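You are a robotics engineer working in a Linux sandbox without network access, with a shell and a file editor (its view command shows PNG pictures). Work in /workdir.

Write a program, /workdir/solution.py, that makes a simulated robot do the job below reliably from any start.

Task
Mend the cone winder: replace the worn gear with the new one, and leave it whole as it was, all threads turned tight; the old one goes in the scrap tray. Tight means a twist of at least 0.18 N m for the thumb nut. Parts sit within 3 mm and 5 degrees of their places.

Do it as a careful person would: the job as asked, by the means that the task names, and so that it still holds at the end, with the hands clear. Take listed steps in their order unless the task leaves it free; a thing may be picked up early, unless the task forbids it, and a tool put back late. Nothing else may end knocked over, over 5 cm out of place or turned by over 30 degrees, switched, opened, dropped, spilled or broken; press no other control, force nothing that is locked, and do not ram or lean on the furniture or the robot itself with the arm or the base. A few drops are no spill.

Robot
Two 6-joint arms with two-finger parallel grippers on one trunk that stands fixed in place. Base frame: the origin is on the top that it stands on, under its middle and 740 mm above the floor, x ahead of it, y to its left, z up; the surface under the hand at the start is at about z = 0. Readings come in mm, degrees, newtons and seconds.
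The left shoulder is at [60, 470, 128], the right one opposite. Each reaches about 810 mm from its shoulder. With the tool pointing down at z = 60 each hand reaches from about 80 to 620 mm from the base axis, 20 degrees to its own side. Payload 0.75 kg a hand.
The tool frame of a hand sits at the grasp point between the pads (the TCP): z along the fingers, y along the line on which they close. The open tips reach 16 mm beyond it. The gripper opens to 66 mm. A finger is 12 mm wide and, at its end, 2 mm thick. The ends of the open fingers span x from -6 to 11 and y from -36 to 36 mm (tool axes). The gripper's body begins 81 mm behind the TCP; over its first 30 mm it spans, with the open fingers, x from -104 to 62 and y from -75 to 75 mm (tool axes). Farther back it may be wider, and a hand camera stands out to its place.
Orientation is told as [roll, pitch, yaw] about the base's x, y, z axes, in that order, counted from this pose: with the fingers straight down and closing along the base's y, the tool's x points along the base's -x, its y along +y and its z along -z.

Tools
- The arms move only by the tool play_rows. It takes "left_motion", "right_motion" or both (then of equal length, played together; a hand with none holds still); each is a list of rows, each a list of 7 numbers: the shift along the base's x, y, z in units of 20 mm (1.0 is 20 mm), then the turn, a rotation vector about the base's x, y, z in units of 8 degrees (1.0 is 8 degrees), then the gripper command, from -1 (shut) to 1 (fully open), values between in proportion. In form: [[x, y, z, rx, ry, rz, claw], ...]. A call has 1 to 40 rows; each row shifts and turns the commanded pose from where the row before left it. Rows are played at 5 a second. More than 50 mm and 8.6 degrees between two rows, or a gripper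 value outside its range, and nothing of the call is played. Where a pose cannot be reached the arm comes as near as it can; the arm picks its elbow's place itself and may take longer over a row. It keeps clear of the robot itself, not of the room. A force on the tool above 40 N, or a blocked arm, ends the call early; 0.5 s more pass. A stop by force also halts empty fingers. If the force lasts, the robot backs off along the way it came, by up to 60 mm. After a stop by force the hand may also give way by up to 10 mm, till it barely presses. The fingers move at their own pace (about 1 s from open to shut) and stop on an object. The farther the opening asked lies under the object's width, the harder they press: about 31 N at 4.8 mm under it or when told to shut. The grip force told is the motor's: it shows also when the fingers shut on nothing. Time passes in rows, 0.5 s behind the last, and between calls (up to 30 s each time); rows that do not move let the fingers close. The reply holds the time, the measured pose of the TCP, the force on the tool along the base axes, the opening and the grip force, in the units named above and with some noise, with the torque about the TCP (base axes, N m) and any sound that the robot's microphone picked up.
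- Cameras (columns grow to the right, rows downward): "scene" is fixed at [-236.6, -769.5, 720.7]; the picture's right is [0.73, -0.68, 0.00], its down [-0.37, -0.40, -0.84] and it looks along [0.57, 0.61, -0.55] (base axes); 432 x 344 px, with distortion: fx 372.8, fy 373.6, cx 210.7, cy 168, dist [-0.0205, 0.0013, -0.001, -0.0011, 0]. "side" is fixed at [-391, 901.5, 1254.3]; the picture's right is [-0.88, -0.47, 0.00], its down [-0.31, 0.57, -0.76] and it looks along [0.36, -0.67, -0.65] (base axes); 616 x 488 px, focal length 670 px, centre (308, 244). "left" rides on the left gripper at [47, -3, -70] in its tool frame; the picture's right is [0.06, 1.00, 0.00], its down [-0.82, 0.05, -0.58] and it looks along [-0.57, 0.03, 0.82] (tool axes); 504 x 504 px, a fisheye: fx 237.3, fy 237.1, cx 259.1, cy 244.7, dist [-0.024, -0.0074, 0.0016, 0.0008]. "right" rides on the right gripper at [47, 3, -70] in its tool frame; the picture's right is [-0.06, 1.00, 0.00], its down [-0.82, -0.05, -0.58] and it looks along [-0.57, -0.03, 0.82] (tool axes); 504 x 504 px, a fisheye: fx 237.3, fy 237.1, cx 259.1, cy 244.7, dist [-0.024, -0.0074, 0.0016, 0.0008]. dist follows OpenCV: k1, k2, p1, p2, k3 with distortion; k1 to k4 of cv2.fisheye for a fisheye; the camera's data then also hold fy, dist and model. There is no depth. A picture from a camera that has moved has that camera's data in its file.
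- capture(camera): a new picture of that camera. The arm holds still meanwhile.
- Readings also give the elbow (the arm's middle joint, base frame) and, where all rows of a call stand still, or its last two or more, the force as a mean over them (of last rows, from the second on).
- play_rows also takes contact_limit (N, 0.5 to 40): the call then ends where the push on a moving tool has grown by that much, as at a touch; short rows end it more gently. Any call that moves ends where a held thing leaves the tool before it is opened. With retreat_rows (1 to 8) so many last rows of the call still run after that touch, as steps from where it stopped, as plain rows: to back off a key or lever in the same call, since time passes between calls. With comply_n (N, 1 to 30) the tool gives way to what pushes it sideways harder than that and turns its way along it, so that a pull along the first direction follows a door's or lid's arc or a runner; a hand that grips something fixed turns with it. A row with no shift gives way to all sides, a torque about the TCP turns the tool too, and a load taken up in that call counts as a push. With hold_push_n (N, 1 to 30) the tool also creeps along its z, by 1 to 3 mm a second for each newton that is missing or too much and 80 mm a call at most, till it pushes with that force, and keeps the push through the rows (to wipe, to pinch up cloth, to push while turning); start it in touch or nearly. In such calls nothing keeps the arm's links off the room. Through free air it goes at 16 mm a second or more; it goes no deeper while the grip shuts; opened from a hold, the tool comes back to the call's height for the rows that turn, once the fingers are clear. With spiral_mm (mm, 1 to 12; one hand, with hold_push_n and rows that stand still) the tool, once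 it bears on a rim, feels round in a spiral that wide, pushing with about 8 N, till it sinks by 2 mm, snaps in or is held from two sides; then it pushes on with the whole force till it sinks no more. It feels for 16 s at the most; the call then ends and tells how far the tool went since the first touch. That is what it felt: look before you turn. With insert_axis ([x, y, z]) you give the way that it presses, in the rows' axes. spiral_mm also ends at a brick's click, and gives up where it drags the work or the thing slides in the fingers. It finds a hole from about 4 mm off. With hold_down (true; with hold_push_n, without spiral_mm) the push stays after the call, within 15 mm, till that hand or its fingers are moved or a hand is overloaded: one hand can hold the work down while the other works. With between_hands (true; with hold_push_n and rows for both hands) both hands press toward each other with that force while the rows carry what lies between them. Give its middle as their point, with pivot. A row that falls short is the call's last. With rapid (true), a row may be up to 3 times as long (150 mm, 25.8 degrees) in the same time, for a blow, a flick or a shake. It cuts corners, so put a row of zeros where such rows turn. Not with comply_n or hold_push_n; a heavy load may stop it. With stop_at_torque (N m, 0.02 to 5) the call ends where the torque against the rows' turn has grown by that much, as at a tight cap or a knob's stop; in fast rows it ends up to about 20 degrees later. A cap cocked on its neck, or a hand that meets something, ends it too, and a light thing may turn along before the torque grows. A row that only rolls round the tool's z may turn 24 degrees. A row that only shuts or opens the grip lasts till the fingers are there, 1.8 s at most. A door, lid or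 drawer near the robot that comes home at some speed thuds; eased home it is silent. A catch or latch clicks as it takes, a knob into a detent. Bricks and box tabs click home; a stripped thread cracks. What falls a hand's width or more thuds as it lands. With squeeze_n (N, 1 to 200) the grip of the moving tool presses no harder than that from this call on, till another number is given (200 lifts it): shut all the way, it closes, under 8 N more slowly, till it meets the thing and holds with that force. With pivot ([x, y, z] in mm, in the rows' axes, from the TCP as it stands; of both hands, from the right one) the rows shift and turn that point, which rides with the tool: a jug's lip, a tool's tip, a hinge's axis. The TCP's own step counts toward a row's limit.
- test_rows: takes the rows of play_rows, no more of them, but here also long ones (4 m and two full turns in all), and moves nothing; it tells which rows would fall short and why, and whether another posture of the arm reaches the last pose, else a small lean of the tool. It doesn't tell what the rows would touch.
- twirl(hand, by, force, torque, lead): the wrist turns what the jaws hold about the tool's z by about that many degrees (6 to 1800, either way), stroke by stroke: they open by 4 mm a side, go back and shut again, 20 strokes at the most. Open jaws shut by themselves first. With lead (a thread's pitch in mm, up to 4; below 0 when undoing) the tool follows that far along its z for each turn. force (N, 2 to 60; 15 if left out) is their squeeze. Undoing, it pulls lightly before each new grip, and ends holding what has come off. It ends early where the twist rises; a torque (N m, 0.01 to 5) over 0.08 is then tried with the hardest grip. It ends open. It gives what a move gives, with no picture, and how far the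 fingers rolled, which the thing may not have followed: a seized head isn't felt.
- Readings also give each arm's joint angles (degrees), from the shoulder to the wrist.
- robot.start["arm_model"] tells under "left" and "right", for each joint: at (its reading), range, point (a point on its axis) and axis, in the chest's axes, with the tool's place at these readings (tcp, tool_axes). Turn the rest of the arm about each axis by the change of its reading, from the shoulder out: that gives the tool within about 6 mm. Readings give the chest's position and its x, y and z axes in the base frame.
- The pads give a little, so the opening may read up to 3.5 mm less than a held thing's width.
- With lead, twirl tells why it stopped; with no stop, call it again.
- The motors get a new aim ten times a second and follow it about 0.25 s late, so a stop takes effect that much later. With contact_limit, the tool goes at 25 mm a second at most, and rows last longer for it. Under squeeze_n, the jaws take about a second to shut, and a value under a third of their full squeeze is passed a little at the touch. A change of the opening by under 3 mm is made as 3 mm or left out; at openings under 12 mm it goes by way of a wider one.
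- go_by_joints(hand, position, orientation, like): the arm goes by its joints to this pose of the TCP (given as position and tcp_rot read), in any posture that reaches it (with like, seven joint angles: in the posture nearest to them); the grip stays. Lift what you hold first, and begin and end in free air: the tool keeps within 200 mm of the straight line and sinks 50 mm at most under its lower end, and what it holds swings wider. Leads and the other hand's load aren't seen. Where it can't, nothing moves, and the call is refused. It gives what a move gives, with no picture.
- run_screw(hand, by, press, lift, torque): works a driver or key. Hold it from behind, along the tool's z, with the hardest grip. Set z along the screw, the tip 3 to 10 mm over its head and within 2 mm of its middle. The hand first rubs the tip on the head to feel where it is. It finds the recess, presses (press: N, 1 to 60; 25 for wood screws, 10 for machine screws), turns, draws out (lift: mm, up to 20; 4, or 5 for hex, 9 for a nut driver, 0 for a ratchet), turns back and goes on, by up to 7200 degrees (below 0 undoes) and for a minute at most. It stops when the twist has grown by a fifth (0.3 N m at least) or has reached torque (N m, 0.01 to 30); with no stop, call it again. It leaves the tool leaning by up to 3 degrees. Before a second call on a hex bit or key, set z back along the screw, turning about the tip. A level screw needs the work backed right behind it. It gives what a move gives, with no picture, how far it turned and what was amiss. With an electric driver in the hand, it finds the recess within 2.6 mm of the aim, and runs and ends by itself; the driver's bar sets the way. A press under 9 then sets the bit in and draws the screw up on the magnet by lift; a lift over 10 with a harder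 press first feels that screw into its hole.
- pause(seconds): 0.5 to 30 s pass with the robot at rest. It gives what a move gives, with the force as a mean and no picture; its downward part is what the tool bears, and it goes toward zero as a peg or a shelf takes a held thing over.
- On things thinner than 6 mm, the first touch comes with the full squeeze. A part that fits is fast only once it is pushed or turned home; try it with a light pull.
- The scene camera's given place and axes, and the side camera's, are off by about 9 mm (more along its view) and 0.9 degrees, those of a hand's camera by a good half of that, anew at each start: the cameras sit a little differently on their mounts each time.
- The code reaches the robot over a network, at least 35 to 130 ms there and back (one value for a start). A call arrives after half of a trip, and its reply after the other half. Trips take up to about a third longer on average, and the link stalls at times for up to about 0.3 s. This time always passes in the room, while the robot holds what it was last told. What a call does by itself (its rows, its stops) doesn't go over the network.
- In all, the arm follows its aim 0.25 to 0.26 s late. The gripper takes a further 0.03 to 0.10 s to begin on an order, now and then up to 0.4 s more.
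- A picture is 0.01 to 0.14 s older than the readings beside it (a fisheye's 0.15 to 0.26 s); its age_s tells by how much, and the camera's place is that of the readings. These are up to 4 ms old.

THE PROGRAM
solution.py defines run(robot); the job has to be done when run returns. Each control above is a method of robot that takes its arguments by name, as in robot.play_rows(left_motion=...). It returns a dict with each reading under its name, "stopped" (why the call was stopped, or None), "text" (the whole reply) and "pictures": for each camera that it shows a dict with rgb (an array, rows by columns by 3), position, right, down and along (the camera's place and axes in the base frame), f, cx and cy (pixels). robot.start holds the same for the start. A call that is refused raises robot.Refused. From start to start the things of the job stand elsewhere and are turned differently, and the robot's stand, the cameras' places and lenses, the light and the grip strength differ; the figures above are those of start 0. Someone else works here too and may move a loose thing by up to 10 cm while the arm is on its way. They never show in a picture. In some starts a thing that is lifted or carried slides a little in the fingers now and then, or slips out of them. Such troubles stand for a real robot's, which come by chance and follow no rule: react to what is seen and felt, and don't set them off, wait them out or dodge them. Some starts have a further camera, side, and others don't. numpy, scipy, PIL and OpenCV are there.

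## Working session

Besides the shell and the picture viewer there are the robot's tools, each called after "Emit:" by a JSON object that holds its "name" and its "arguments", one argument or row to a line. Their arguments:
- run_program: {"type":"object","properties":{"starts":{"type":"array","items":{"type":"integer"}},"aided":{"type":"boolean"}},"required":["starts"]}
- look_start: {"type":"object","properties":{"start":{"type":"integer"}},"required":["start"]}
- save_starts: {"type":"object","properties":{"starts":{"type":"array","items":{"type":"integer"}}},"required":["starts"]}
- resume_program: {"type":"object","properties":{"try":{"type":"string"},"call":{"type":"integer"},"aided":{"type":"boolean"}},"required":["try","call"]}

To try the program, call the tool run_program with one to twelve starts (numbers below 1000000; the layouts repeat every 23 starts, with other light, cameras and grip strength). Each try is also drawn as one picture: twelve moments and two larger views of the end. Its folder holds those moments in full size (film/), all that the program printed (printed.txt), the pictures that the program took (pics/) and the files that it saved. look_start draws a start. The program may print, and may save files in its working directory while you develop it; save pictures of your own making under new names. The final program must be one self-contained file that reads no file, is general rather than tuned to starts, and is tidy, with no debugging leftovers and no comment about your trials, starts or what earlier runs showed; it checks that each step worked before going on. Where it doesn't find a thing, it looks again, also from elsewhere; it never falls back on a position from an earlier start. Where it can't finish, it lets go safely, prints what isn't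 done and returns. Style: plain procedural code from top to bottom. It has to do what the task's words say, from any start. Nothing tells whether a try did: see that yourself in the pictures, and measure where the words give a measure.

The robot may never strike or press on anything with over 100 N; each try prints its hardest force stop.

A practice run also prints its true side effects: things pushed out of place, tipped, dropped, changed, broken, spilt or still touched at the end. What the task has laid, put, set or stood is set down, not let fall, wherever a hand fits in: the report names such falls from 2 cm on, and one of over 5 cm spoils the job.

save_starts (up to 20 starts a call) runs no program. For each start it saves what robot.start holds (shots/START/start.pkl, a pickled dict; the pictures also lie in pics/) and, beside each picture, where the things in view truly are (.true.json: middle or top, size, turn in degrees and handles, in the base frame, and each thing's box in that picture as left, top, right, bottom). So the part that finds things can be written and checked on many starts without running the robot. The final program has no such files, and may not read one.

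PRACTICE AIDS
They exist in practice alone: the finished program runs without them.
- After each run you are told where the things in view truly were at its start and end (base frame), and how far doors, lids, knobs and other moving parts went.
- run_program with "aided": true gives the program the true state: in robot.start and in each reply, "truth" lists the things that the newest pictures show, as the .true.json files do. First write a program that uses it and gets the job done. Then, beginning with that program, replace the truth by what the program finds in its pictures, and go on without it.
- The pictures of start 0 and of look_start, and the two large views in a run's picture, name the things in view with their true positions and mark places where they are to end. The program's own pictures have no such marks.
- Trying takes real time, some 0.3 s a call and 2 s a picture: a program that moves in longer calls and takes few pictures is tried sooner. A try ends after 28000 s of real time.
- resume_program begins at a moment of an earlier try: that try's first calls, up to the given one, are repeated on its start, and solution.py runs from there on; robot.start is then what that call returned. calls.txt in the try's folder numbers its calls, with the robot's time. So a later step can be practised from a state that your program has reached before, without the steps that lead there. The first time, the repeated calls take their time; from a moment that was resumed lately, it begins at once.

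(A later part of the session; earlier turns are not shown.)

```bash
cd /workdir; cat dev/p6_job.py; cat dev/hooks.py dev/dk.py dev/dv.py dev/mk.sh dev/lg.sh
```

```text
# ---------------------------------------------------------------- the steps of the job


def begin():
    """Finds the winder and calibrates both arms on it."""
    seated = ["worn gear", "bridge", "nut", "head", "crank"]
    session.update({"untouched": set(seated[1:]), "errors": np.zeros(39), "sightings": [], "drift": 0.03, "last seen": {}})
    parts.update({name: {"on": "room", "pose": np.eye(4)} for name in ("board", "base")})
    parts.update({name: {"on": "base", "pose": SEATS[name]} for name in seated})
    winder = guess_winder(list(session["robot"].start["pictures"].values()), pose((260, 20, 0)), 180, np.arange(-30, 31, 5))
    for arm in arms.values():
        arm.update({"frame": inv(winder), "first frame": inv(winder), "offsets": np.zeros(6), "grip": GRIPS["nut"][0]})
    go("left", down((60, 230, 215)))
    get_bearings("right", [down((20, -70, 200)), down((20, -70, 190), -45), down((0, -90, 190), -85, 25),
                           down((0, -70, 185), 60), down((0, -80, 185), 170)])
    stand_aside("right")
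    get_bearings("left", [down((20, 40, 215)), down((0, 60, 190), -100), down((20, 60, 190), 45), down((0, 40, 175), 85, 20)])


def steady_winder(hand):
    """Presses the winder down by its nut, since it is light enough to come up with what is pulled off it."""
    local = tips((0, 4, 84.6), 85, 20) if hand == "left" else tips((0, -4, 85.5), -85, 35)
    set_opening(hand, 16)
    travel(hand, raised(frame_of("base") @ local, 18))
    look(hand)
    arrive(hand, raised(frame_of("base") @ local, 3), TIP, across=1.5, along=2)
    if not touch_down(hand, frame_of("base") @ local):
        raise Mishap(f"the {hand} hand did not meet the nut")
    follow(hand, [hand_pose(hand)] * 2, free=False, force=(0, 0, -12))
    status(hand, "steady")


def pull_off(name, pitch):
    """Pulls the head or the crank off its shaft and stands it on the board."""
    hand, helper, grip = HAND_FOR[name], other(HAND_FOR[name]), GRIPS[name][0]
    find(name)
    if place_of(name) == "base":
        if size(hand_pose(hand)[:2, 3]) < 170:
            stand_aside(hand)
        steady_winder(helper)
        close_on(hand, name, grip, holding(grip, USUAL_YAW[hand], pitch))
        start = hand_pose(hand)
        if not any(lower(hand, raised(start, 26), 5, force=force * Z) > -8 for force in (12, 18, 24, 30)):
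            let_go(hand, name, "base")
            raise Mishap(f"the {name} does not come off")
        status(hand, "pull")
        check_grip(hand, name)
        relax(helper)
        go(helper, hand_pose(helper) @ pose(-60 * Z), speed=14)
        stand_aside(helper)
    park(take(name), name)


STROKE = 330  # degrees by which the wrist turns the nut at a time
RISE = 1.25 * STROKE / 360  # mm by which the nut moves along its thread in a stroke


def nut_yaw(hand, wrist):
    """The yaw of a hand over the nut whose last joint is at this angle, counted clockwise."""
    goal = frame_of("base") @ SEATS["nut"] @ holding(GRIPS["nut"][0], 0)
    return arms[hand]["spin"] * joints_for(hand, goal, ELBOW_UP)[5] + yaw_of(goal) - wrist


def grip_seated_nut(hand, wrist, squeeze=200):
    """Shuts the fingers on the nut on its pin, with the wrist at this angle."""
    grip, yaw = GRIPS["nut"][0], nut_yaw(hand, wrist)

    def goal():
        return pose(frame_of("nut")[:3, 3]) @ holding(grip, yaw)

    set_opening(hand, grip.opening)
    near = size(apply(hand_pose(hand), TIP) - apply(goal(), TIP)) < 8
    if near:
        roll(hand, wrist - arms[hand]["spin"] * arms[hand]["q"][5])
    else:
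        travel(hand, raised(goal(), 25))
    look(hand)
    (trim if near else arrive)(hand, goal(), TIP, across=0.9, along=1.8, about=5)
    shut(hand, "nut", grip, squeeze)


def turn_nut(hand, sense):
    """Turns the nut by a stroke, clockwise if sense is 1. Returns the twist that it resists with at the end."""
    stopped = twist(hand, sense * STROKE, TIP)
    status(hand, "twisted"); truth("nut")
    if stopped:
        raise Mishap(f"the nut did not turn ({stopped})")
    resistance = twisting(hand)
    parts["nut"]["pose"] = raised(SEATS["nut"], np.clip(height_over_seat("nut") - sense * RISE, 0, LOOSE["nut"]))
    session["drift"] = SHOVED
    relax(hand)
    return resistance


def twisting(hand):
    """The twist in N m that the wrist puts clockwise on what the hand holds, with the joint's friction of about 0.1."""
    return -reading(hand, "moment") @ read_pose(hand)[:3, 2]


def follows_a_pull(hand, start):
    """Whether what the hand holds comes up from where the hand had this pose, when it is pulled lightly."""
    relax(hand)
    sink(hand, -10)
    status(hand, "pull")
    relax(hand)
    return hand_pose(hand)[2, 3] > start[2, 3] + 4


def take_nut_off(hand):
    """Undoes the nut stroke by stroke till it follows a light pull, and stands it on the board."""
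    find("nut")
    make_way(hand, "nut")
    for _ in range(12):
        if place_of("nut") != "base":
            return park(take("nut"), "nut")
        grip_seated_nut(hand, STROKE / 2)
        start, held = hand_pose(hand), inv(hand_pose(hand)) @ frame_of("nut")
        turn_nut(hand, -1)
        if height_over_seat("nut") > LOOSE["nut"] - 2 and follows_a_pull(hand, start):
            parts["nut"] = {"on": hand, "pose": moved(held, -held[1, 3] * Y)}
    raise Mishap("the nut does not come off")


def start_nut(hand):
    """Sets the nut on its pin and gives it the first turn."""
    fetch("nut")
    thread("nut", nut_yaw(hand, -STROKE / 2))
    relax(hand)
    sink(hand, 2)
    start = hand_pose(hand)
    stopped = twist(hand, STROKE, apply(parts["nut"]["pose"], GRIPS["nut"][0].centre), stop_at_torque=0.25)
    status(hand, "twisted"); truth("nut")
    if stopped or follows_a_pull(hand, start):
        raise Mishap("the nut did not take the thread")
    parts["nut"] = {"on": "base", "pose": raised(SEATS["nut"], LOOSE["nut"] - RISE)}


def tighten_nut(hand):
    """Turns the nut on in small steps with the hardest grip. Returns whether it came tight."""
    grip_seated_nut(hand, 0)
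    twists = []
    for _ in range(24):
        roll(hand, 2)
        twists.append(twisting(hand))
        if min(twists[-2:]) > 0.38 and len(twists) > 1:
            break
    log("tighten", np.array(twists))
    relax(hand)
    return np.median(twists[-3:]) > 0.31


def put_nut_on(hand):
    """Runs the nut down with a grip so light that it slips when the nut bears, then turns it tight."""
    find("nut")
    make_way(hand, "nut")
    if place_of("nut") != "base":
        start_nut(hand)
    for _ in range(12):
        grip_seated_nut(hand, -STROKE / 2, 20)
        if (turn_nut(hand, 1) > 0.18 or height_over_seat("nut") < 0.1) and tighten_nut(hand):
            return leave_seated("nut")
    raise Mishap("the nut does not come tight")


def press_on(name):
    """Presses the head or the crank onto its shaft, harder and harder till it snaps home."""
    hand, snaps = HAND_FOR[name], session["snaps"]
    find(name)
    make_way(hand, name)
    choice = place_of(name) == "base" and choose_grip(hand, name)
    if choice:
        close_on(hand, name, *choice)
    else:
        fetch(name)
        thread(name, USUAL_YAW[hand])
    for force in range(6, 55, 6):
        snapped = session["snaps"] > snaps
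        lower(hand, seating(name, USUAL_YAW[hand], 0), 3, force=-force * Z)
        status(hand, f"press {force} {height_over_seat(name):.1f}")
        if snapped or size(reading(hand, "force")) > 31:
            break
    if session["snaps"] == snaps and follows_a_pull(hand, hand_pose(hand)):
        raise Mishap(f"the {name} did not snap home")
    leave_seated(name)


def take_bridge_off(hand):
    """Lifts the bridge off and rests it on the board. The hand stays on it till it goes back."""
    fetch("bridge")
    set_down(hand, "bridge", parking_place(hand, "bridge", np.eye(4)))
    relax(hand)


def is_scrapped():
    middle = apply(inv(frame_of("tray")), middle_of("worn gear", frame_of("worn gear")))
    return np.abs(middle[:2]).max() < 25 and middle[2] < 28


def scrap_worn_gear(hand):
    find("worn gear")
    find("tray")
    if place_of("worn gear") == "room" and is_scrapped() and not choose_grip(hand, "worn gear"):
        return
    fetch("worn gear")
    if not locate(hand, "tray"):
        raise Mishap("the tray was not found")
    set_down(hand, "worn gear", carrying(hand, "worn gear", frame_of("tray") @ pose(4 * Z), USUAL_YAW[hand]), "tray")
    let_go(hand, "worn gear", "room")
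    if not (confirm(look(hand), "worn gear") and is_scrapped()):
        raise Mishap("the worn gear is not seen in the tray")


def fit_loose(name):
    """Puts the new gear or the bridge in its place."""
    hand = HAND_FOR[name]
    fetch(name)
    thread(name, USUAL_YAW[hand])
    for height in np.arange(ENTRIES[name] - 12, 3, -12):
        lower(hand, seating(name, USUAL_YAW[hand], height))
    touch_down(hand, seating(name, USUAL_YAW[hand], 0))
    status(hand, f"in {height_over_seat(name):.1f}")
    if height_over_seat(name) > 5:
        raise Mishap(f"the {name} does not go down")
    leave_seated(name)


def finish(hand):
    """Makes sure that the worn gear is still in the tray, and takes the hands away."""
    make_way(hand, "tray")
    if not (locate(hand, "tray") and locate(hand, "worn gear") and is_scrapped()):
        scrap_worn_gear(hand)
    stand_aside(hand)


# ---------------------------------------------------------------- the job


def recover():
    """After a mishap: notes what has left the fingers, and takes the empty hands out of the way."""
    for hand in HANDS:
        relax(hand)
        if load_of(hand) and not still_holds(hand):
            lose(load_of(hand))
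    for hand in sorted(HANDS, key=lambda hand: -hand_pose(hand)[2, 3]):
        if not load_of(hand):
            set_opening(hand, arms[hand]["grip"].opening)
            if hand_pose(hand)[2, 3] < 170:
                lower(hand, raised(hand_pose(hand), 30), 8)
            stand_aside(hand)


def persist(step, *arguments):
    """Does a step, going on from wherever a mishap leaves it."""
    for attempt in range(8):
        try:
            if attempt:
                recover()
            return step(*arguments)
        except (Mishap, session["robot"].Refused, np.linalg.LinAlgError) as trouble:
            print(f"Mishap: {trouble}")
    raise Unfinished("it went wrong too often")


def give_up():
    """Puts down what the hands hold and takes them away, as far as that can be done."""
    for hand in HANDS:
        for action in (recover, lambda: load_of(hand) and park(hand, load_of(hand)), lambda: stand_aside(hand)):
            try:
                action()
            except (Unfinished, session["robot"].Refused, np.linalg.LinAlgError) as trouble:
                print(f"While letting go: {trouble}")


STEPS = [
    ("find the winder", begin),
    ("find the new gear", find, "new gear"),
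    ("find the scrap tray", find, "tray"),
    ("take the head off", pull_off, "head", 30),
    ("take the crank off", pull_off, "crank", 10),
    ("take the nut off", take_nut_off, "right"),
    ("take the bridge off", take_bridge_off, "left"),
    ("put the worn gear in the tray", scrap_worn_gear, "right"),
    ("put the new gear in", fit_loose, "new gear"),
    ("put the bridge back", fit_loose, "bridge"),
    ("put the nut back and turn it tight", put_nut_on, "right"),
    ("put the head back", press_on, "head"),
    ("put the crank back", press_on, "crank"),
    ("check the tray and take the hands away", finish, "right"),
]


def run(robot):
    session.update(robot=robot, reply=robot.start, snaps=0)
    for hand in HANDS:
        set_up_arm(hand)
    for number, (_, step, *arguments) in enumerate(STEPS):
        try:
            persist(step, *arguments)
        except Unfinished as trouble:
            give_up()
            print(f"Stopped, as {trouble}. Not done: " + "; ".join(title for title, *_ in STEPS[number:]) + ".")
            return
    print("The cone winder is mended, and the worn gear is in the scrap tray.")


import pickle
np.set_printoptions(precision=2, suppress=True, linewidth=200)
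KEPT = []
DEV = {"from": None, "step": 0, "truth": True, "until": None}
import builtins
def log(*a):
    with open("log.txt", "a") as f: builtins.print(f"[{session['reply']['clock']:.0f}]", *a, file=f)
def print(*a):
    log(*a); builtins.print(f"[{session['reply']['clock']:.0f}]", str(a[0])[:150])
def keep(pic):
    n = len(KEPT); KEPT.append(n)
    d = {k: v for k, v in pic.items() if k not in ("image", "fingers", "rgb")}
    d["png"] = cv2.imencode(".png", pic["rgb"])[1]
    d["width"] = float(reading(pic["hand"], "width")); d["parts"] = {k: dict(v) for k, v in parts.items()}; d["clock"] = session["reply"]["clock"]
    d["widths"] = {h: float(reading(h, "width")) for h in HANDS}; d["untouched"] = set(session["untouched"]); d["q"] = arms[pic["hand"]]["q"]; d["hands"] = {h: hand_pose(h) for h in HANDS}; d["truth"] = session["reply"].get("truth")
    pickle.dump(d, open(f"k{session['reply']['clock']:06.1f}_{n}.pkl", "wb"))
def status(hand, tag=""):
    r = session["reply"]; T = hand_pose(hand)
    log(tag, hand, T[:3, 3], turn_of(T @ inv(DOWN)), "F", r[hand + "_force"], "M", r[hand + "_moment"], "w", r[hand + "_width"], r[hand + "_grasp_force"], r["stopped"], [l for l in r["text"].split("\n") if not l.startswith(("left_", "right_", "chest", "clock", "left joints", "right joints", "truth"))])
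def truth(*names):
    if "truth" not in session["robot"].start or not DEV["truth"]: return
    r = session["robot"].capture(camera="side" if "side" in session["robot"].start["pictures"] or DEV.get("side") else "scene")
    for t in r.get("truth", {"things": []})["things"] if isinstance(r.get("truth"), dict) else r.get("truth", []):
        if "centre" in t and any(n in t["name"] for n in names): log("TRUE", t["name"], t["centre"], t.get("yaw"), t.get("tilt"))
def save_state(tag):
    pickle.dump(({h: {**a, "grip": tuple(a["grip"])} for h, a in arms.items()}, parts, {k: v for k, v in session.items() if k not in ("robot", "reply")}), open(f"state_{tag}.pkl", "wb")); log("STATE", tag, session["reply"]["clock"])
TRACE = []
_use = use
def use(tool, **arguments):
    r = _use(tool, **arguments)
    TRACE.append({"tool": tool, "args": arguments, "reply": {k: v for k, v in r.items() if k not in ("pictures", "truth")}, "q": {h: arms[h]["q"].copy() for h in HANDS}, "true": {h: hand_pose(h) for h in HANDS}, "aim": {h: arms[h]["aim"].copy() for h in HANDS}})
    return r
def save_trace():
    pickle.dump((TRACE, {h: {**a, "grip": None} for h, a in arms.items()}), open("trace.pkl", "wb"))
def load_state(robot, path):
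    session.update(robot=robot, reply=robot.start)
    a, p, *s = pickle.load(open(path, "rb")); arms.update(a); parts.update(p); session.update(*s)
    for h in HANDS: arms[h]["grip"] = Grip(*arms[h]["grip"])
_persist = persist
def persist(step, *arguments):
    DEV["step"] += 1
    if DEV["from"] and DEV["step"] <= DEV["from"][1]: return
    if DEV["until"] and DEV["step"] > DEV["until"]: return
    if step is not begin: log("STEP", DEV["step"], step.__name__, *arguments)
    _persist(step, *arguments); save_state(DEV["step"])
_run = run
def run(robot):
    global set_up_arm
    if DEV["from"]:
        set_up_arm = lambda h: h == "right" and load_state(robot, f"/workdir/runs/{DEV['from'][0]}/state_{DEV['from'][1]}.pkl")
    try: _run(robot)
    finally: save_trace()
def mean_force(hand):
    play(hand, [row_of(hand, np.zeros(6))] * 3); return session["reply"].get(hand + "_mean force")
import sys; sys.path.insert(0,"/workdir/dev")
from dv import *
import pickle,glob
for f in ('p2_shapes','p3_arm','p4_look','p5_handle','p6_job'): exec(open(f'/workdir/dev/{f}.py').read())
def loadk(path):
    d=pickle.load(open(path,'rb')); d['rgb']=cv2.imdecode(d['png'],1); d['image']=d['rgb'].astype(np.float32); d['name']=path
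    d['fingers']=finger_shape(d['width']); return d
def ks(run): return sorted(glob.glob(f'/workdir/runs/{run}/k*.pkl'))
def plane(pic,T,z,x0,x1,y0,y1,res=0.125):
    xs=np.arange(x0,x1,res); ys=np.arange(y0,y1,res); P=np.stack(np.meshgrid(xs,ys,[z]),-1)[:,:,0]
    return sample(pic['rgb'],project(pic,apply(T,P)))[:,:,::-1].copy()

def log(*a): print(*a)
def keep(p): pass
def enter(p):
    """make the offline state equal to that of picture p"""
    global hand_pose, reading
    parts.clear(); parts.update({k:dict(v) for k,v in p['parts'].items()}); session['untouched']=p.get('seated',p.get('untouched',set()))
    hand_pose=lambda h:p['hands'][h]
    reading=lambda h,n:p['widths'][h]
import sys,json,os
sys.path.insert(0,'/workdir/dev')
exec(open('/workdir/dev/p1_vision.py').read())
np.set_printoptions(precision=2,suppress=True,linewidth=170)
def load(path):
    path=path[:-4] if path.endswith('.png') else path
    d=json.load(open(path+'.json'))
    for k in ('position','right','down','along','dist'):
        if k in d: d[k]=np.array(d[k],float)
    d['rgb']=cv2.imread(path+'.png')[:,:,::-1].copy(); d['image']=d['rgb'].astype(np.float32); d['name']=path
    return d
def draw(pic,scene,whiches,sc=3,crop=None,edges=True,allrim=False):
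    im=cv2.resize(pic['rgb'][:,:,::-1],None,fx=sc,fy=sc,interpolation=cv2.INTER_CUBIC)
    def pt(p): return tuple(int(round(x)) for x in (np.array(p)+0.5)*sc-0.5)
    for w in whiches:
        if allrim:
            solids,T=scene[w]; eye=inv(T)[:3,3]
            for s in solids:
                sight=eye-s['points']; rim=((sight*s['one']).sum(1)>0)!=((sight*s['other']).sum(1)>0)
                for p in project(pic,apply(T,s['points'][rim])): cv2.circle(im,pt(p),1,(255,0,255),-1)
            continue
        L=outline(pic,scene,[w])
        if not len(L['points']): continue
        o,c=find_edges(pic,L,2)
        for p,n,oo,cc in zip(L['pixels'],L['normal'],o,c):
            col=(0,255,0) if cc>0 and abs(oo)<0.5 else (0,200,255) if cc>0 and abs(oo)<1 else (0,0,255) if cc>0 else (255,0,255)
            cv2.circle(im,pt(p),1,col,-1)
    if crop: im=im[int(crop[1]*sc):int(crop[3]*sc),int(crop[0]*sc):int(crop[2]*sc)]
    cv2.putText(im,pic.get('name','')[-22:],(3,14),0,0.5,(0,255,255),1)
    return im
def grid(ims,cols,out):
    h=max(i.shape[0] for i in ims);w=max(i.shape[1] for i in ims); rows=(len(ims)+cols-1)//cols
    M=np.zeros((rows*h,cols*w,3),np.uint8)
    for k,i in enumerate(ims): M[k//cols*h:k//cols*h+i.shape[0],k%cols*w:k%cols*w+i.shape[1]]=i
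    cv2.imwrite(out,M)
#!/bin/bash
# mk.sh [extra.py ...]; env FROM="run step", UNTIL=step
cd /workdir; cat dev/p1_vision.py dev/p2_shapes.py dev/p3_arm.py dev/p4_look.py dev/p5_handle.py dev/p6_job.py dev/hooks.py > solution.py
if [ -n "$FROM" ]; then set -- "$@"; r=${FROM% *}; s=${FROM#* }; echo "DEV['from'] = ('$r', $s)" >> solution.py
  t=$(grep "STATE $s " runs/$r/log.txt | awk '{print $4}'); echo "resume $r call $(awk -v t=$t '$2<=t+0.051{n=$1}END{print n}' runs/$r/calls.txt)"; fi
if [ -n "$UNTIL" ]; then echo "DEV['until'] = $UNTIL" >> solution.py; fi
for f in "$@"; do cat $f >> solution.py; done
python3 -m py_compile solution.py && rm -rf __pycache__
#!/bin/bash
# lg.sh run [from-pattern] : the log without looks
sed -n "/${2:-.}/,\$p" /workdir/runs/$1/log.txt | grep -v "\] look\|\] travel\|\] search\|STATE" | cut -c1-${W:-170}
```

```bash
cd /workdir; W=200 dev/lg.sh 039_start0 "STEP 10" | head -90
```

```text
[532] STEP 10 fit_loose bridge
[535] grip bridge 275 1.0 [ 0.05 -0.04 -0.17  0.01  0.44 -0.05] 1
[545] grip bridge 223 0.83 [-0.01 -0.03  2.01  0.02 -0.01 -0.06] 1
[548] trim 1 [1.47 0.87 0.43] [-0.76 -0.18 -7.38  0.31]
[548] grip bridge 246 0.91 [ 0.03 -0.    0.16  0.02 -0.1  -0.01] 1
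[554] trim 3 [0.47 0.2  0.22] [-0.33  0.36 -2.49  0.14]
[554] over bridge [ 0.33 -0.36 23.49 -0.75 -0.13 -0.14]
[555] sunk bridge [ 0.08 -0.12 16.37 -0.07  0.3  -0.05] [-1.7  5.  -3.2]
[558] in -0.2 left [ 0.38 25.25 78.59] [ 0.53 -0.4  90.32] F [0.1, 1.2, 10.8] M [0.25, 0.1, -0.05] w 29.5 31.6 None []
[562] seated bridge 168 0.91 [ 0.5  -0.03  0.56 -0.05  0.28  0.1 ]
[562] STEP 11 put_nut_on right
[573] confirm nut 91 0.86 [101.09 -73.11  10.38] [-0.47  0.34 57.3 ] [-0.16 -0.18 -0.7  -0.55 -0.47  0.  ]
[578] confirm nut 82 0.77 [101.49 -73.5   10.37] [-0.62  1.22 57.28] [ 0.41 -0.39 -0.01 -0.88 -0.15 -0.02]
[580] confirm nut 87 0.82 [101.29 -73.34  11.14] [ 0.11  1.62 57.28] [-0.2   0.16  0.77 -0.4   0.73 -0.01]
[585] trim 2 [1.01 0.04 0.05] [ 0.09  0.17  1.06 -0.37]
[587] shut nut right [100.49 -77.02  30.37] [ -2.09  -1.3  -99.62] F [-0.8, -0.8, -0.5] M [-0.06, 0.04, -0.01] w 26.0 30.9 None []
[589] grip nut 61 0.58 [ 0.44  0.02  0.02  0.   -0.08  0.  ] 1
[608] grip nut 65 0.62 [ 0.01 -0.   -0.2   0.   -0.02 -0.  ] 1
[614] trim 2 [1.56 0.01 0.04] [-0.18 -0.53 -7.32  0.07]
[614] grip nut 58 0.57 [ 0.1  -0.01 -0.15 -0.   -0.02 -0.  ] 1
[620] trim 3 [0.28 0.32 0.11] [-0.38 -0.03 -3.3   0.08]
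[620] over nut [ 0.38  0.03 14.3   0.49  0.    0.  ]
[622] sunk nut [-0.04  0.29  7.57  0.1   0.    0.  ] [ 0.1 -0.2  1. ]
[632] twisted right [-0.84 -4.23 91.89] [ -0.4   -0.51 -97.47] F [-2.6, -3.4, 9.2] M [0.02, -0.14, 0.07] w 25.9 31.0 None []
[635] pull right [-0.64 -4.43 91.69] [ -0.4   -0.5  -97.67] F [2.0, 6.5, -4.6] M [-0.25, -0.01, 0.0] w 25.9 30.8 None []
[647] trim 3 [1.62 0.02 0.08] [ 0.06  0.07  1.81 -0.36]
[650] shut nut right [-1.77 -2.07 91.09] [  -0.22    0.44 -127.96] F [-0.6, 0.8, -0.5] M [0.0, -0.01, 0.01] w 26.2 17.7 None []
[658] twisted right [-0.48 -2.75 90.22] [  0.1   -0.09 -97.05] F [-0.3, 0.7, 0.2] M [0.03, -0.17, 0.03] w 26.2 17.7 None []
[668] trim 2 [0.58 0.11 0.19] [-0.17 -0.08  0.62 -0.06]
[671] shut nut right [-1.46 -1.68 91.05] [  -0.11    0.5  -128.06] F [-0.2, 3.4, -0.8] M [-0.02, -0.01, -0.01] w 26.2 17.8 None []
[679] twisted right [-0.67 -2.36 90.47] [  0.18  -0.16 -97.35] F [-0.7, -1.2, -0.9] M [0.06, -0.11, 0.04] w 26.2 17.7 None []
[688] trim 1 [0.13 0.62 0.22] [-0.69  0.03 -0.14 -0.09]
[690] shut nut right [-2.19 -2.57 90.58] [  -0.13   -0.05 -128.04] F [-1.6, -0.4, 0.7] M [-0.08, 0.02, 0.06] w 26.2 17.7 None []
[699] twisted right [-0.48 -3.37 90.22] [  0.08  -0.38 -97.64] F [-1.1, -1.1, 0.1] M [-0.09, 0.0, 0.09] w 26.2 17.3 None []
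[709] trim 2 [0.99 0.27 0.36] [-0.12  0.35 -1.06 -0.5 ]
[712] shut nut right [-1.85 -2.26 90.49] [   0.04    0.15 -127.63] F [-1.8, -0.3, -0.5] M [0.03, -0.09, -0.01] w 26.1 17.8 None []
[720] twisted right [-0.44 -2.85 90.12] [  0.24  -0.25 -97.23] F [-0.9, -0.2, 0.0] M [0.08, -0.12, 0.04] w 25.9 17.2 None []
[729] trim 1 [0.3  0.65 0.39] [ 0.47 -0.61  0.3  -0.09]
[731] shut nut right [-1.73 -1.69 87.7 ] [   0.1     0.62 -128.23] F [0.0, 0.7, -0.3] M [-0.02, 0.0, 0.01] w 25.9 17.5 None []
[740] twisted right [-0.32 -2.79 87.51] [  0.26   0.09 -97.63] F [-0.2, -0.6, -6.8] M [0.1, -0.12, 0.08] w 25.6 16.8 None []
[750] trim 2 [0.63 0.08 0.36] [-0.26 -0.39 -0.68  0.  ]
[752] shut nut right [-2.24 -2.48 87.8 ] [   0.09    0.35 -128.23] F [0.3, 0.8, 0.5] M [-0.03, 0.14, 0.01] w 25.6 17.3 None []
[761] twisted right [-0.96 -8.91 86.65] [ -1.09  -0.93 -97.66] F [-3.6, -8.5, 2.2] M [-0.18, -0.05, 0.11] w 25.4 19.6 None []
[776] trim 6 [0.8  0.76 0.01] [ 0.9  -0.26  0.98 -0.03]
[778] shut nut right [ 1.23  4.28 87.9 ] [ 0.36  0.73 66.59] F [-3.0, -4.0, 0.0] M [0.05, -0.21, 0.01] w 25.9 30.8 None []
[785] tighten [0.21 0.18 0.12 0.15 0.17 0.31 0.4  0.45]
[790] seated nut 67 0.65 [ 0.    0.02 -0.02  0.04  0.    0.  ]
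[790] STEP 12 press_on head
[799] confirm head 62 1.0 [  98.16 -164.08   11.02] [ 0.15  0.05 57.3 ] [-2.22  0.48 -0.12 -0.29  0.34 -0.09]
[803] confirm head 86 0.99 [  98.11 -164.31   11.19] [ 0.13  0.22 57.3 ] [-0.05 -0.24  0.17 -0.17 -0.02  0.01]
[805] confirm head 94 0.96 [  98.35 -164.3    11.24] [ 0.11  0.34 57.3 ] [ 0.23  0.02  0.05 -0.12 -0.01  0.04]
[812] trim 3 [1.07 0.48 0.15] [ 0.31 -0.46 -1.16  0.02]
[814] shut head right [  98.05 -166.6    37.74] [ -0.31  -0.47 -84.91] F [2.5, 1.7, -0.1] M [-0.07, 0.07, 0.03] w 34.5 30.8 None []
[816] grip head 84 0.88 [ 0.    0.07 -0.07 -0.09 -0.46 -0.  ] 0
[820] grip head 82 0.87 [ 0.22 -0.01 -0.05  0.04  0.09 -0.  ] 0
[824] trim 1 [0.85 0.7  0.23] [ 0.54 -0.78 -9.88 -0.25]
[824] grip head 83 0.87 [-0.    0.02 -0.04  0.01 -0.06  0.  ] 0
[834] trim 6 [0.51 0.22 0.19] [ 0.09 -0.53 -2.38 -0.34]
[834] over head [-0.09  0.53 17.38  0.33  0.    0.  ]
[835] sunk head [-0.08  0.23 12.06  0.25  0.    0.  ] [-0.1 -0.5  0.4]
[838] press 6 4.1 right [  0.28 -51.66  99.32] [  1.06   0.32 -84.91] F [0.3, -0.1, 17.7] M [-0.15, 0.08, 0.01] w 34.5 30.7 None []
[839] press 12 4.0 right [  0.08 -51.86  99.28] [  0.76   0.15 -84.92] F [-3.4, -4.2, 14.9] M [0.11, -0.05, 0.02] w 34.5 31.5 None []
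[840] press 18 1.0 right [  0.19 -51.99  96.28] [  0.76   0.16 -84.91] F [1.3, 3.0, 18.7] M [-0.03, -0.02, 0.0] w 34.5 31.3 None ['heard: snap']
[841] press 24 -0.5 right [  0.19 -51.71  94.75] [  0.6    0.15 -84.91] F [0.4, -0.8, 20.0] M [0.15, 0.03, -0.01] w 34.5 30.5 None []
[845] seated head 85 0.97 [ 0.2   0.   -0.84  0.35  0.    0.  ]
[845] STEP 13 press_on crank
[855] confirm crank 122 0.99 [ 23.36 209.95  17.08] [-28.33  -1.78  49.78] [-1.95 -0.34  0.32 -0.04  0.39  4.08]
[862] confirm crank 87 0.89 [ 23.41 210.44  17.19] [-27.47  -2.07  50.24] [0.05 0.49 0.11 0.31 0.98 0.02]
[865] confirm crank 89 0.86 [ 23.72 210.07  17.48] [-27.57  -1.77  50.2 ] [ 0.31 -0.37  0.29 -0.28 -0.11 -0.11]
[869] trim 1 [0.   0.29 0.63] [ 0.5  -0.51  0.1   0.06]
[871] shut crank left [ 18.76 210.47  39.34] [  0.42 -13.95   4.06] F [0.2, 0.4, -0.1] M [-0.09, -0.01, 0.0] w 25.0 31.1 None []
[872] grip crank 80 0.91 [ 1.17  0.03 -0.52 -0.02  2.36 -0.36] 13
[880] grip crank 70 0.92 [-0.09 -0.04  0.09  0.04 -0.2  -0.07] 13
[887] trim 3 [1.53 0.42 0.01] [ 0.19  0.78 -7.25  0.38]
[887] grip crank 74 0.91 [-0.04 -0.06  0.01  0.1  -0.03 -0.04] 13
[896] trim 5 [1.16 0.28 0.06] [ 0.24  0.22 -1.59  1.37]
[896] over crank [-0.24 -0.22 16.59  0.01  0.52 -1.37]
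[897] sunk crank [-0.54  0.97 10.01  0.4   0.63 -1.41] [-0.1 -0.7  0.9]
[899] press 6 0.8 left [ 0.35 66.91 90.88] [ 10.3    9.76 -90.49] F [0.5, -4.0, 18.4] M [0.26, 0.04, 0.01] w 25.0 30.6 None []
[900] press 12 0.9 left [ 0.23 66.94 91.04] [ 10.13   9.76 -90.4 ] F [2.2, -4.6, 16.4] M [0.26, -0.06, -0.04] w 25.0 31.4 None []
[901] press 18 0.6 left [-0.07 66.95 90.72] [ 10.1    9.75 -90.11] F [-0.9, 2.9, 17.9] M [0.14, 0.0, 0.02] w 25.0 31.0 None []
[902] press 24 -0.5 left [ 0.02 66.85 89.62] [ 10.1    9.75 -90.12] F [0.6, 0.3, 21.7] M [0.29, 0.02, -0.05] w 25.0 30.9 None ['heard: snap']
[902] press 30 -0.5 left [ 0.02 66.95 89.62] [ 10.1    9.75 -90.12] F [-1.2, 1.7, 20.4] M [0.26, -0.05, 0.0] w 25.0 30.7 None []
[906] seated crank 96 0.95 [ 0.22 -0.17  1.2   0.61  0.38  0.65]
[906] STEP 14 finish right
[919] confirm tray 153 0.97 [  15.14 -349.69   11.63] [-0.01 -0.07 57.3 ] [ 0.02 -0.64  0.31 -0.02 -0.01  0.17]
[922] confirm worn gear 191 0.61 [  14.15 -348.96   15.85] [ 0.05 -0.96 57.29] [-0.19  0.39  0.8   0.8  -0.2   0.14]
[926] The cone winder is mended, and the worn gear is in the scrap tray.
```

```bash
cd /workdir; W=200 dev/lg.sh 039_start2 "STEP 10" | head -110
```

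```text
[514] STEP 10 fit_loose bridge
[516] grip bridge 255 0.99 [ 0.02 -0.01 -0.14  0.    0.27 -0.02] 0
[526] grip bridge 216 0.86 [ 0.05  0.01  0.01 -0.01  0.09 -0.01] 0
[534] trim 4 [0.27 0.24 0.33] [-0.35  0.24 -9.26  0.12]
[534] grip bridge 219 0.88 [ 0.01 -0.   -0.01  0.01 -0.   -0.  ] 0
[544] trim 6 [1.09 0.28 0.12] [-0.33  0.13 -1.65  0.28]
[544] over bridge [ 0.33 -0.13 22.65 -0.   -0.12 -0.28]
[545] sunk bridge [-0.92  0.97 15.2   0.92  0.35 -0.27] [-0.3  0.1 -1.8]
[548] in 8.3 left [ 0.71 24.56 84.2 ] [-0.62 -0.21 89.97] F [-1.7, 3.1, 19.0] M [0.18, 0.14, 0.02] w 29.4 31.2 None []
[548] Mishap: the bridge does not go down
[554] grip bridge 215 0.89 [ 0.18 -0.02 -1.87 -0.01  3.75 -0.04] 4
[556] grip bridge 210 0.86 [-0.01 -0.   -0.02 -0.01  0.1  -0.01] 4
[558] trim 1 [0.67 0.29 0.49] [ 0.04  0.29 -8.29 -0.4 ]
[558] grip bridge 211 0.88 [-0.03  0.   -0.    0.01  0.01  0.01] 4
[565] trim 4 [0.77 0.22 0.34] [ 0.12  0.07 -3.87 -0.31]
[565] over bridge [-0.12 -0.07 24.87 -0.34 -0.18  0.31]
[567] sunk bridge [-0.44  0.61 14.14  0.78  0.29  0.37] [-1.6  4.4 -1.7]
[570] in -0.0 left [-0.2  23.57 75.97] [ 3.38 -3.63 89.72] F [-0.3, 0.3, 10.5] M [0.21, 0.24, -0.05] w 29.4 31.5 None []
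[573] seated bridge 163 0.95 [-0.   -0.12  0.55 -0.2   0.05 -0.1 ]
[573] STEP 11 put_nut_on right
[584] confirm nut 82 0.84 [114.89 -74.67  10.82] [ 0.46 -0.12 57.3 ] [ 0.46  0.57 -0.44  0.39  0.5  -0.  ]
[588] confirm nut 87 0.82 [114.33 -75.26  11.49] [ 0.77  0.57 57.29] [-0.56 -0.59  0.67 -0.69  0.3   0.01]
[590] confirm nut 97 0.92 [114.29 -74.75  12.18] [ 1.75  1.22 57.26] [-0.03  0.51  0.69 -0.65  0.99  0.  ]
[594] trim 1 [0.06 0.19 0.14] [-0.05  0.25  0.06 -0.18]
[596] shut nut right [115.31 -78.11  32.18] [ -2.5    0.48 -84.8 ] F [-1.1, -1.7, -0.3] M [0.06, -0.05, -0.01] w 25.3 30.9 None []
[597] grip nut 62 0.59 [-0.09 -0.08  0.18 -0.   -0.03 -0.  ] 0
[615] grip nut 52 0.54 [ 0.06  0.12  0.02 -0.   -0.02  0.  ] 0
[619] trim 1 [0.2  0.37 0.95] [ 0.43  0.09 -9.18 -0.19]
[619] grip nut 57 0.58 [ 0.03  0.04 -0.08  0.   -0.04  0.  ] 0
[644] trim 15 [0.84 0.04 0.4 ] [ 0.14  0.45 -1.65 -0.4 ]
[644] over nut [-0.14 -0.45 12.65  0.09  0.    0.  ]
[646] sunk nut [-0.16 -0.15 10.65  0.09  0.    0.  ] [-0.6 -0.6  6.4]
[647] sunk nut [-0.16 -0.15 10.65  0.09  0.    0.  ] [ 0.2 -1.9  5.5]
[649] grip nut 66 0.63 [-1.51 -0.02  3.96  0.01 -8.43  0.  ] 8
[649] Mishap: the nut has turned in the fingers
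[654] grip nut 59 0.58 [ 0.2  -0.06 -0.26  0.    0.06  0.  ] 8
[673] grip nut 80 0.77 [ 1.41 -0.01 -0.31  0.01  8.23  0.  ] 0
[673] Mishap: the nut has turned in the fingers
[678] grip nut 73 0.7 [ 0.04  0.01 -0.1   0.01 -0.07 -0.  ] 0
[694] grip nut 65 0.65 [ 0.04  0.03 -0.09 -0.01 -0.06  0.  ] 0
[702] trim 3 [0.61 0.67 0.45] [-0.8   0.12 -8.3   0.21]
[702] grip nut 64 0.63 [ 0.03 -0.02 -0.1   0.    0.01  0.  ] 0
[706] trim 2 [0.32 0.06 0.4 ] [-0.35 -0.65 -3.35  0.19]
[706] over nut [ 0.35  0.65 14.35  0.55  0.    0.  ]
[708] sunk nut [-0.1   0.03  7.52  0.4   0.    0.  ] [-3.1 -3.6  2.6]
[718] twisted right [-0.53 -3.76 96.52] [ -0.29  -0.69 -97.79] F [-1.1, -5.4, 7.8] M [-0.04, -0.01, 0.03] w 25.3 31.1 None []
[721] pull right [-0.72 -3.76 96.82] [ -0.28  -0.69 -97.89] F [2.3, 4.3, -6.7] M [0.11, -0.07, 0.02] w 25.3 31.4 None []
[734] trim 4 [1.27 0.22 0.09] [ 0.24 -0.04  1.46  0.56]
[736] shut nut right [-2.31 -2.7  91.43] [  -0.46    0.01 -128.77] F [-0.9, 0.0, -1.0] M [0.02, -0.03, 0.0] w 25.5 17.8 None []
[744] twisted right [-0.79 -3.56 90.53] [ -0.19  -0.44 -97.92] F [-0.8, -0.8, -0.6] M [0.03, -0.15, 0.01] w 25.5 17.4 None []
[753] trim 1 [0.77 0.02 0.79] [ 0.34  0.84  0.8  -0.22]
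[755] shut nut right [-2.85 -3.52 92.26] [  -0.73   -0.41 -127.9 ] F [-0.6, -1.2, -0.4] M [0.01, 0.06, 0.05] w 25.5 17.9 None []
[764] twisted right [-0.84 -4.38 91.43] [ -0.57  -0.6  -97.05] F [-1.1, -2.1, -1.7] M [0.01, -0.12, 0.0] w 25.5 18.0 None []
[775] trim 3 [1.65 0.25 0.79] [ 0.17  1.09  1.84 -0.42]
[777] shut nut right [-2.63 -3.36 89.83] [  -0.43   -0.54 -127.5 ] F [-1.9, -0.9, 0.1] M [0.02, 0.0, 0.01] w 25.5 17.8 None []
[786] twisted right [-0.52 -4.22 88.83] [ -0.27  -0.93 -97.16] F [0.4, -1.1, 3.2] M [0.0, -0.02, 0.04] w 25.5 17.2 None []
[795] trim 2 [0.51 0.48 0.45] [ 0.65  0.19 -0.54 -0.39]
[797] shut nut right [-2.54 -3.68 91.01] [  -0.82   -0.32 -127.62] F [-1.1, -0.3, -0.1] M [-0.02, 0.03, 0.01] w 25.5 18.0 None []
[806] twisted right [-0.63 -4.35 90.18] [ -0.66  -0.52 -97.07] F [-1.3, -3.4, 1.0] M [-0.02, -0.18, 0.05] w 25.5 17.4 None []
[817] trim 3 [0.61 0.46 0.02] [-0.45  0.29  0.68  0.26]
[820] shut nut right [-1.87 -2.45 88.25] [  -0.51   -0.29 -128.19] F [-1.1, -1.3, -0.5] M [0.0, 0.08, 0.02] w 25.5 17.5 None []
[828] twisted right [-0.47 -3.31 87.03] [ -0.15  -0.52 -97.42] F [-1.1, 0.4, 0.3] M [-0.01, -0.16, 0.07] w 25.5 18.2 None []
[838] trim 2 [0.8  0.43 0.  ] [-0.38  0.25  0.86 -0.29]
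[840] shut nut right [-2.19 -2.92 86.3 ] [  -0.14   -0.24 -127.64] F [-1.7, -2.1, -0.2] M [0.14, 0.01, -0.02] w 25.5 18.0 None []
[849] twisted right [-0.37 -3.67 86.  ] [  0.13  -0.7  -96.8 ] F [-1.1, 1.0, 0.0] M [0.08, -0.07, 0.12] w 26.2 17.1 None []
[861] trim 5 [0.96 0.11 0.75] [-0.18 -0.75  1.16 -0.37]
[863] shut nut right [ 1.63  3.69 85.76] [ 0.21  0.06 67.34] F [-0.9, -1.8, -0.6] M [0.07, 0.01, 0.03] w 25.8 30.6 None []
[877] tighten [0.34 0.31 0.28 0.33 0.28 0.19 0.18 0.15 0.12 0.15 0.11 0.18 0.25 0.33 0.36 0.48 0.43]
[881] seated nut 83 0.81 [ 0.12 -0.18  0.48  0.15  0.    0.  ]
[881] STEP 12 press_on head
[890] confirm head 47 0.78 [ 100.18 -128.11   11.05] [ 0.31 -3.78 57.17] [ 0.02  5.82 -0.45  3.66  0.28 -0.07]
[893] confirm head 82 1.0 [ 100.48 -127.87   11.28] [ 0.04  0.06 57.3 ] [ 0.3   0.24  0.23 -3.84 -0.29  0.31]
[895] confirm head 84 0.86 [ 100.3  -128.14   11.26] [ 0.09  0.71 57.3 ] [-0.18 -0.27 -0.02 -0.65  0.05 -0.21]
[904] trim 4 [0.9  0.67 0.19] [-0.59  0.52  1.01  0.04]
[906] shut head right [ 101.42 -131.51   35.79] [ -0.23  -0.74 -85.03] F [0.7, 2.4, 1.0] M [-0.11, 0.04, -0.02] w 34.7 31.1 None []
[908] grip head 84 0.88 [ 0.23 -0.06 -0.04  0.12  0.17  0.01] 1
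[911] grip head 79 0.82 [ 0.69 -0.    0.11 -0.13  0.15  0.01] 1
[916] trim 2 [0.67 0.89 0.42] [ 0.41 -1.39 -8.3  -0.08]
[916] grip head 81 0.88 [ 0.02  0.02 -0.01 -0.03  0.01  0.01] 0
[918] trim 1 [1.03 0.31 0.09] [-0.33  0.06 -1.93 -0.1 ]
[918] over head [ 0.33 -0.06 16.93  0.41  0.    0.  ]
[920] sunk head [ 0.36 -0.81 12.09  0.33  0.    0.  ] [-0.4  1.1  0.5]
[922] press 6 3.2 right [  0.3  -54.65  96.74] [  0.69  -0.3  -84.96] F [0.3, -0.3, 19.4] M [-0.13, 0.07, 0.0] w 34.5 30.2 None []
[923] press 12 3.1 right [  0.3  -54.64  96.65] [  0.77  -0.37 -84.96] F [-0.7, -1.7, 15.1] M [0.02, 0.02, 0.0] w 34.5 30.3 None []
[924] press 18 3.1 right [  0.4  -54.75  96.64] [  0.69  -0.3  -84.96] F [-1.6, -1.8, 19.0] M [-0.02, -0.02, -0.04] w 34.5 30.1 None []
[925] press 24 -1.5 right [  0.29 -54.86  92.05] [  0.07  -0.48 -84.95] F [0.1, 0.3, 19.4] M [0.07, -0.01, 0.01] w 34.5 30.2 None ['heard: snap']
[926] press 30 -1.4 right [  0.18 -54.95  92.16] [  0.23  -0.47 -84.94] F [2.5, 4.3, 17.0] M [0.15, -0.08, 0.0] w 34.5 30.4 None []
[929] seated head 85 0.9 [ 0.02  0.07 -0.37  0.24  0.    0.  ]
[929] STEP 13 press_on crank
[940] confirm crank 121 0.98 [ 23.51 208.57  17.44] [-27.57   0.47  50.23] [-1.13 -0.73 -0.25 -0.2   0.66 -0.39]
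[947] confirm crank 88 0.98 [ 23.29 208.57  17.55] [-26.54   0.81  50.78] [-0.22  0.    0.11 -0.4   1.17  0.02]
[949] confirm crank 95 0.94 [ 22.74 208.98  17.45] [-25.74   0.01  51.19] [-0.54  0.41 -0.1   0.82  0.9   0.15]
[957] trim 3 [0.91 0.65 0.28] [-0.67 -0.36 -1.07  0.15]
[959] shut crank left [ 18.95 209.33  40.65] [ -0.32 -11.85   0.27] F [-1.1, 0.3, 0.6] M [-0.02, -0.03, 0.01] w 25.1 30.7 None []
[960] grip crank 87 0.88 [ 0.   -0.02  0.21  0.11  0.15  0.11] 15
[967] grip crank 88 0.92 [-0.03 -0.04  0.03  0.09 -0.16 -0.  ] 15
[970] trim 1 [1.15 0.42 0.4 ] [-0.83  0.81 -7.76 -0.17]
[970] grip crank 88 0.91 [-0.05 -0.01 -0.05  0.09 -0.16 -0.04] 15
[974] trim 2 [0.16 0.11 0.24] [-0.12 -0.03 -2.91 -0.23]
[974] over crank [ 0.12  0.03 17.91 -0.32  0.23  0.23]
[976] sunk crank [0.1  0.17 9.66 0.5  0.58 0.05] [0.8 0.6 1.3]
[977] press 6 0.8 left [-0.03 65.97 92.43] [ 11.83  11.38 -89.48] F [2.1, -4.6, 11.7] M [0.18, 0.06, 0.04] w 25.1 30.7 None []
[978] press 12 0.7 left [-0.13 65.77 92.33] [ 11.8   11.27 -89.88] F [-0.9, 1.7, 13.8] M [0.09, -0.03, 0.01] w 25.1 30.8 None []
[979] press 18 0.5 left [-0.22 65.67 92.13] [ 11.73  11.5  -89.85] F [-0.6, 3.6, 17.2] M [0.06, -0.09, -0.03] w 25.1 31.8 None []
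[980] press 24 0.4 left [-0.22 65.56 92.04] [ 11.66  11.4  -89.37] F [-0.4, 0.9, 21.2] M [0.21, 0.05, 0.0] w 25.1 30.8 None []
[980] press 30 0.1 left [-0.03 65.47 91.72] [ 11.91  11.46 -89.47] F [0.5, 1.1, 24.1] M [0.17, 0.06, 0.05] w 25.1 31.2 None ['heard: snap']
[981] press 36 -0.0 left [-0.03 65.47 91.62] [ 11.91  11.46 -89.47] F [1.2, -1.7, 24.5] M [0.25, 0.0, 0.05] w 25.1 30.6 None []
[984] seated crank 85 0.89 [ 0.15 -0.11 -0.01  0.79  0.25  0.37]
[984] STEP 14 finish right
[997] confirm tray 156 1.0 [  14.87 -349.85   11.48] [-0.01 -0.08 57.3 ] [-0.25 -0.52  0.35 -0.01  0.    0.03]
```

```bash
cd /workdir; ls runs/039_start0 | grep -v "^k0" | head -40; cat runs/039_start0/printed.txt | head -20; W=200 dev/lg.sh 039_start1 "STEP 11" | sed -n 10,60p
```

```text
calls.txt
film
film.png
log.txt
pics
printed.txt
solution.py
state_1.pkl
state_10.pkl
state_11.pkl
state_12.pkl
state_13.pkl
state_14.pkl
state_2.pkl
state_3.pkl
state_4.pkl
state_5.pkl
state_6.pkl
state_7.pkl
state_8.pkl
state_9.pkl
trace.pkl
[926] The cone winder is mended, and the worn gear is in the scrap tray.
[594] grip nut 69 0.67 [ 0.07  0.06 -0.16 -0.    0.04 -0.  ] 1
[598] trim 2 [0.98 0.26 0.04] [ 0.12 -0.38 -4.06  0.33]
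[598] over nut [-0.12  0.38 15.06  0.59  0.    0.  ]
[600] sunk nut [0.31 0.28 7.85 0.07 0.   0.  ] [-0.4 -0.7  0.7]
[610] twisted right [-0.52 -3.14 93.16] [ -0.06  -0.34 -98.22] F [-2.5, -4.4, 2.2] M [-0.04, -0.1, 0.03] w 26.0 30.7 None []
[613] pull right [-0.62 -3.14 93.26] [ -0.06  -0.34 -98.22] F [1.9, 4.2, -7.0] M [0.08, -0.1, 0.02] w 26.0 31.4 None []
[622] trim 2 [0.92 0.29 0.25] [ 0.25 -0.3   0.98 -0.59]
[625] shut nut right [-2.06 -2.56 91.88] [  -0.33    0.1  -127.91] F [1.8, 1.1, 0.0] M [-0.06, -0.02, -0.02] w 26.2 17.0 None []
[633] twisted right [-0.46 -3.46 91.19] [  0.08  -0.5  -97.12] F [-0.5, -2.3, 0.2] M [0.03, -0.18, 0.1] w 26.2 18.1 None []
[641] trim 1 [0.78 0.04 0.06] [ 0.11  0.11  0.81 -0.19]
[643] shut nut right [-2.59 -2.48 90.91] [  -0.06   -0.18 -128.21] F [1.6, 0.3, 0.2] M [0.05, 0.04, -0.02] w 26.2 17.8 None []
[652] twisted right [-0.49 -3.18 90.51] [  0.22  -0.68 -97.92] F [-0.5, -1.0, -0.6] M [0.09, -0.1, 0.05] w 26.2 18.0 None []
[660] trim 1 [0.45 0.27 0.01] [-0.22  0.14  0.47 -0.47]
[663] shut nut right [-2.22 -2.44 90.09] [   0.32   -0.42 -127.93] F [0.9, -0.4, 0.0] M [0.08, -0.02, 0.03] w 26.0 18.1 None []
[671] twisted right [-0.72 -4.74 89.71] [  0.03  -1.   -97.43] F [-0.7, -2.8, 5.8] M [-0.12, 0.03, 0.02] w 25.8 16.6 None []
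[683] trim 3 [1.16 0.23 0.01] [-0.29 -0.05 -1.3  -0.26]
[685] shut nut right [-1.9  -2.12 90.69] [   0.31    0.14 -128.22] F [0.9, 1.2, -0.5] M [0.01, -0.04, 0.01] w 25.5 17.9 None []
[694] twisted right [-0.5  -2.72 90.1 ] [  0.6   -0.62 -97.33] F [-0.1, -1.4, -0.8] M [-0.06, -0.1, 0.04] w 25.5 18.3 None []
[702] trim 1 [0.83 0.53 0.17] [ 0.57 -0.14 -0.85 -0.38]
[704] shut nut right [-1.66 -1.89 88.5 ] [   0.36    0.32 -128.22] F [2.4, 4.3, 0.0] M [-0.03, -0.06, 0.0] w 25.5 17.8 None []
[712] twisted right [-0.55 -2.6  87.91] [  0.69  -0.54 -97.52] F [0.1, 0.4, 0.6] M [-0.02, -0.12, 0.03] w 25.5 18.2 None []
[722] trim 2 [0.16 0.54 0.71] [ 0.29 -0.97 -0.19 -0.67]
[724] shut nut right [-1.2  -1.4  87.08] [   0.62    0.6  -127.92] F [2.8, 3.7, -0.7] M [-0.08, 0.01, 0.02] w 25.5 17.9 None []
[733] twisted right [  2.3  -11.6   86.74] [ -0.96  -1.63 -88.72] F [-0.5, 1.1, 0.9] M [-0.06, 0.06, 0.0] w 0.0 19.4 stopped in row 40 (right hand): the held thing left the tool; the commanded pose is
[733] Mishap: the nut did not turn (stopped in row 40 (right hand): the held thing left the tool; the commanded pose is now the measured one)
[769] trim 4 [0.8  0.14 0.04] [-0.2  -0.08 -0.93 -0.07]
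[771] shut nut right [-6.09  0.82 88.24] [  -0.26    0.42 -127.52] F [-3.8, -3.3, 2.7] M [0.01, 0.0, 0.02] w 23.0 17.8 None []
[773] twisted right [-20.05   7.2   88.83] [  -2.24    1.8  -170.31] F [-2.0, -3.2, 0.8] M [0.08, 0.0, -0.03] w 0.0 3.1 stopped in row 6 (right hand): the held thing left the tool; the commanded pose 
[773] Mishap: the nut did not turn (stopped in row 6 (right hand): the held thing left the tool; the commanded pose is now the measured one)
[814] trim 3 [0.01 0.31 0.66] [ 0.04 -0.81 -0.02  0.25]
[816] shut nut right [-5.49  1.82 87.43] [  -0.19    0.87 -128.91] F [-2.1, 2.1, 2.8] M [0.03, 0.11, 0.01] w 23.9 16.9 None []
[819] twisted right [-20.85   9.5   87.11] [  -2.73    2.48 -178.81] F [-0.2, 1.6, 1.5] M [-0.09, 0.04, 0.01] w 0.0 24.2 stopped in row 7 (right hand): the held thing left the tool; the commanded pose
[819] Mishap: the nut did not turn (stopped in row 7 (right hand): the held thing left the tool; the commanded pose is now the measured one)
[860] trim 3 [0.48 0.12 0.36] [-0.01  0.39 -0.53  0.33]
[862] shut nut right [-6.46  0.82 87.46] [  -0.29    0.25 -128.42] F [-3.1, 0.4, -0.8] M [0.1, 0.03, 0.05] w 22.8 17.6 None []
[863] Mishap: the fingers shut to 23 mm on the nut
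[891] confirm nut 65 0.66 [ 4.11 14.42 71.35] [-3.13 -6.53 56.84] [ 0.12  0.95 -1.69 -0.99 -0.37 -0.08]
[895] confirm nut 67 0.73 [ 4.01 15.36 70.96] [-3.5  -5.55 56.92] [-0.11  0.94 -0.4  -0.98 -0.36 -0.05]
[898] confirm nut 66 0.7 [ 3.73 14.83 69.7 ] [-2.85 -4.53 57.05] [-0.27 -0.53 -1.25 -1.03  0.66  0.  ]
[901] trim 1 [0.3  0.04 0.75] [-0.33 -0.74 -0.33  0.02]
[903] shut nut right [ 2.56 11.92 89.98] [   1.87   -1.86 -100.32] F [1.3, 2.0, 0.8] M [-0.06, 0.25, 0.06] w 26.0 31.4 None []
[905] grip nut 73 0.74 [-1.81  0.    5.58  0.03 -7.62  0.  ] 3
[908] Mishap: the right arm was stopped on its way (stopped in row 4 (right hand): the held thing left the tool; the commanded pose is now the measured one)
[953] trim 4 [1.21 0.39 0.41] [ 0.16 -0.7  -1.4   1.02]
[955] shut nut right [-5.44  5.43 86.16] [   0.92   -0.38 -128.82] F [1.4, 2.7, -0.8] M [-0.06, 0.1, 0.06] w 25.8 17.2 None []
[960] twisted right [ 0.85 18.44 90.15] [ 1.63 -4.6  75.88] F [-0.5, 0.6, -0.3] M [-0.03, 0.03, -0.01] w 0.0 24.3 stopped in row 19 (right hand): the held thing left the tool; the commanded pose is no
[960] Mishap: the nut did not turn (stopped in row 19 (right hand): the held thing left the tool; the commanded pose is now the measured one)
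[992] trim 1 [0.55 0.31 0.14] [ 0.22 -0.31 -0.57  0.12]
[995] shut nut right [ 0.15  3.23 86.75] [   0.57   -0.26 -128.72] F [4.8, -0.8, 0.0] M [-0.11, 0.06, -0.03] w 23.2 17.7 None []
[998] twisted right [14.69 -1.85 86.84] [ -1.93  -0.25 168.88] F [0.9, 1.8, 0.2] M [-0.14, 0.07, 0.02] w 0.0 24.1 stopped in row 8 (right hand): the held thing left the tool; the commanded pose is now
[998] Mishap: the nut did not turn (stopped in row 8 (right hand): the held thing left the tool; the commanded pose is now the measured one)
```

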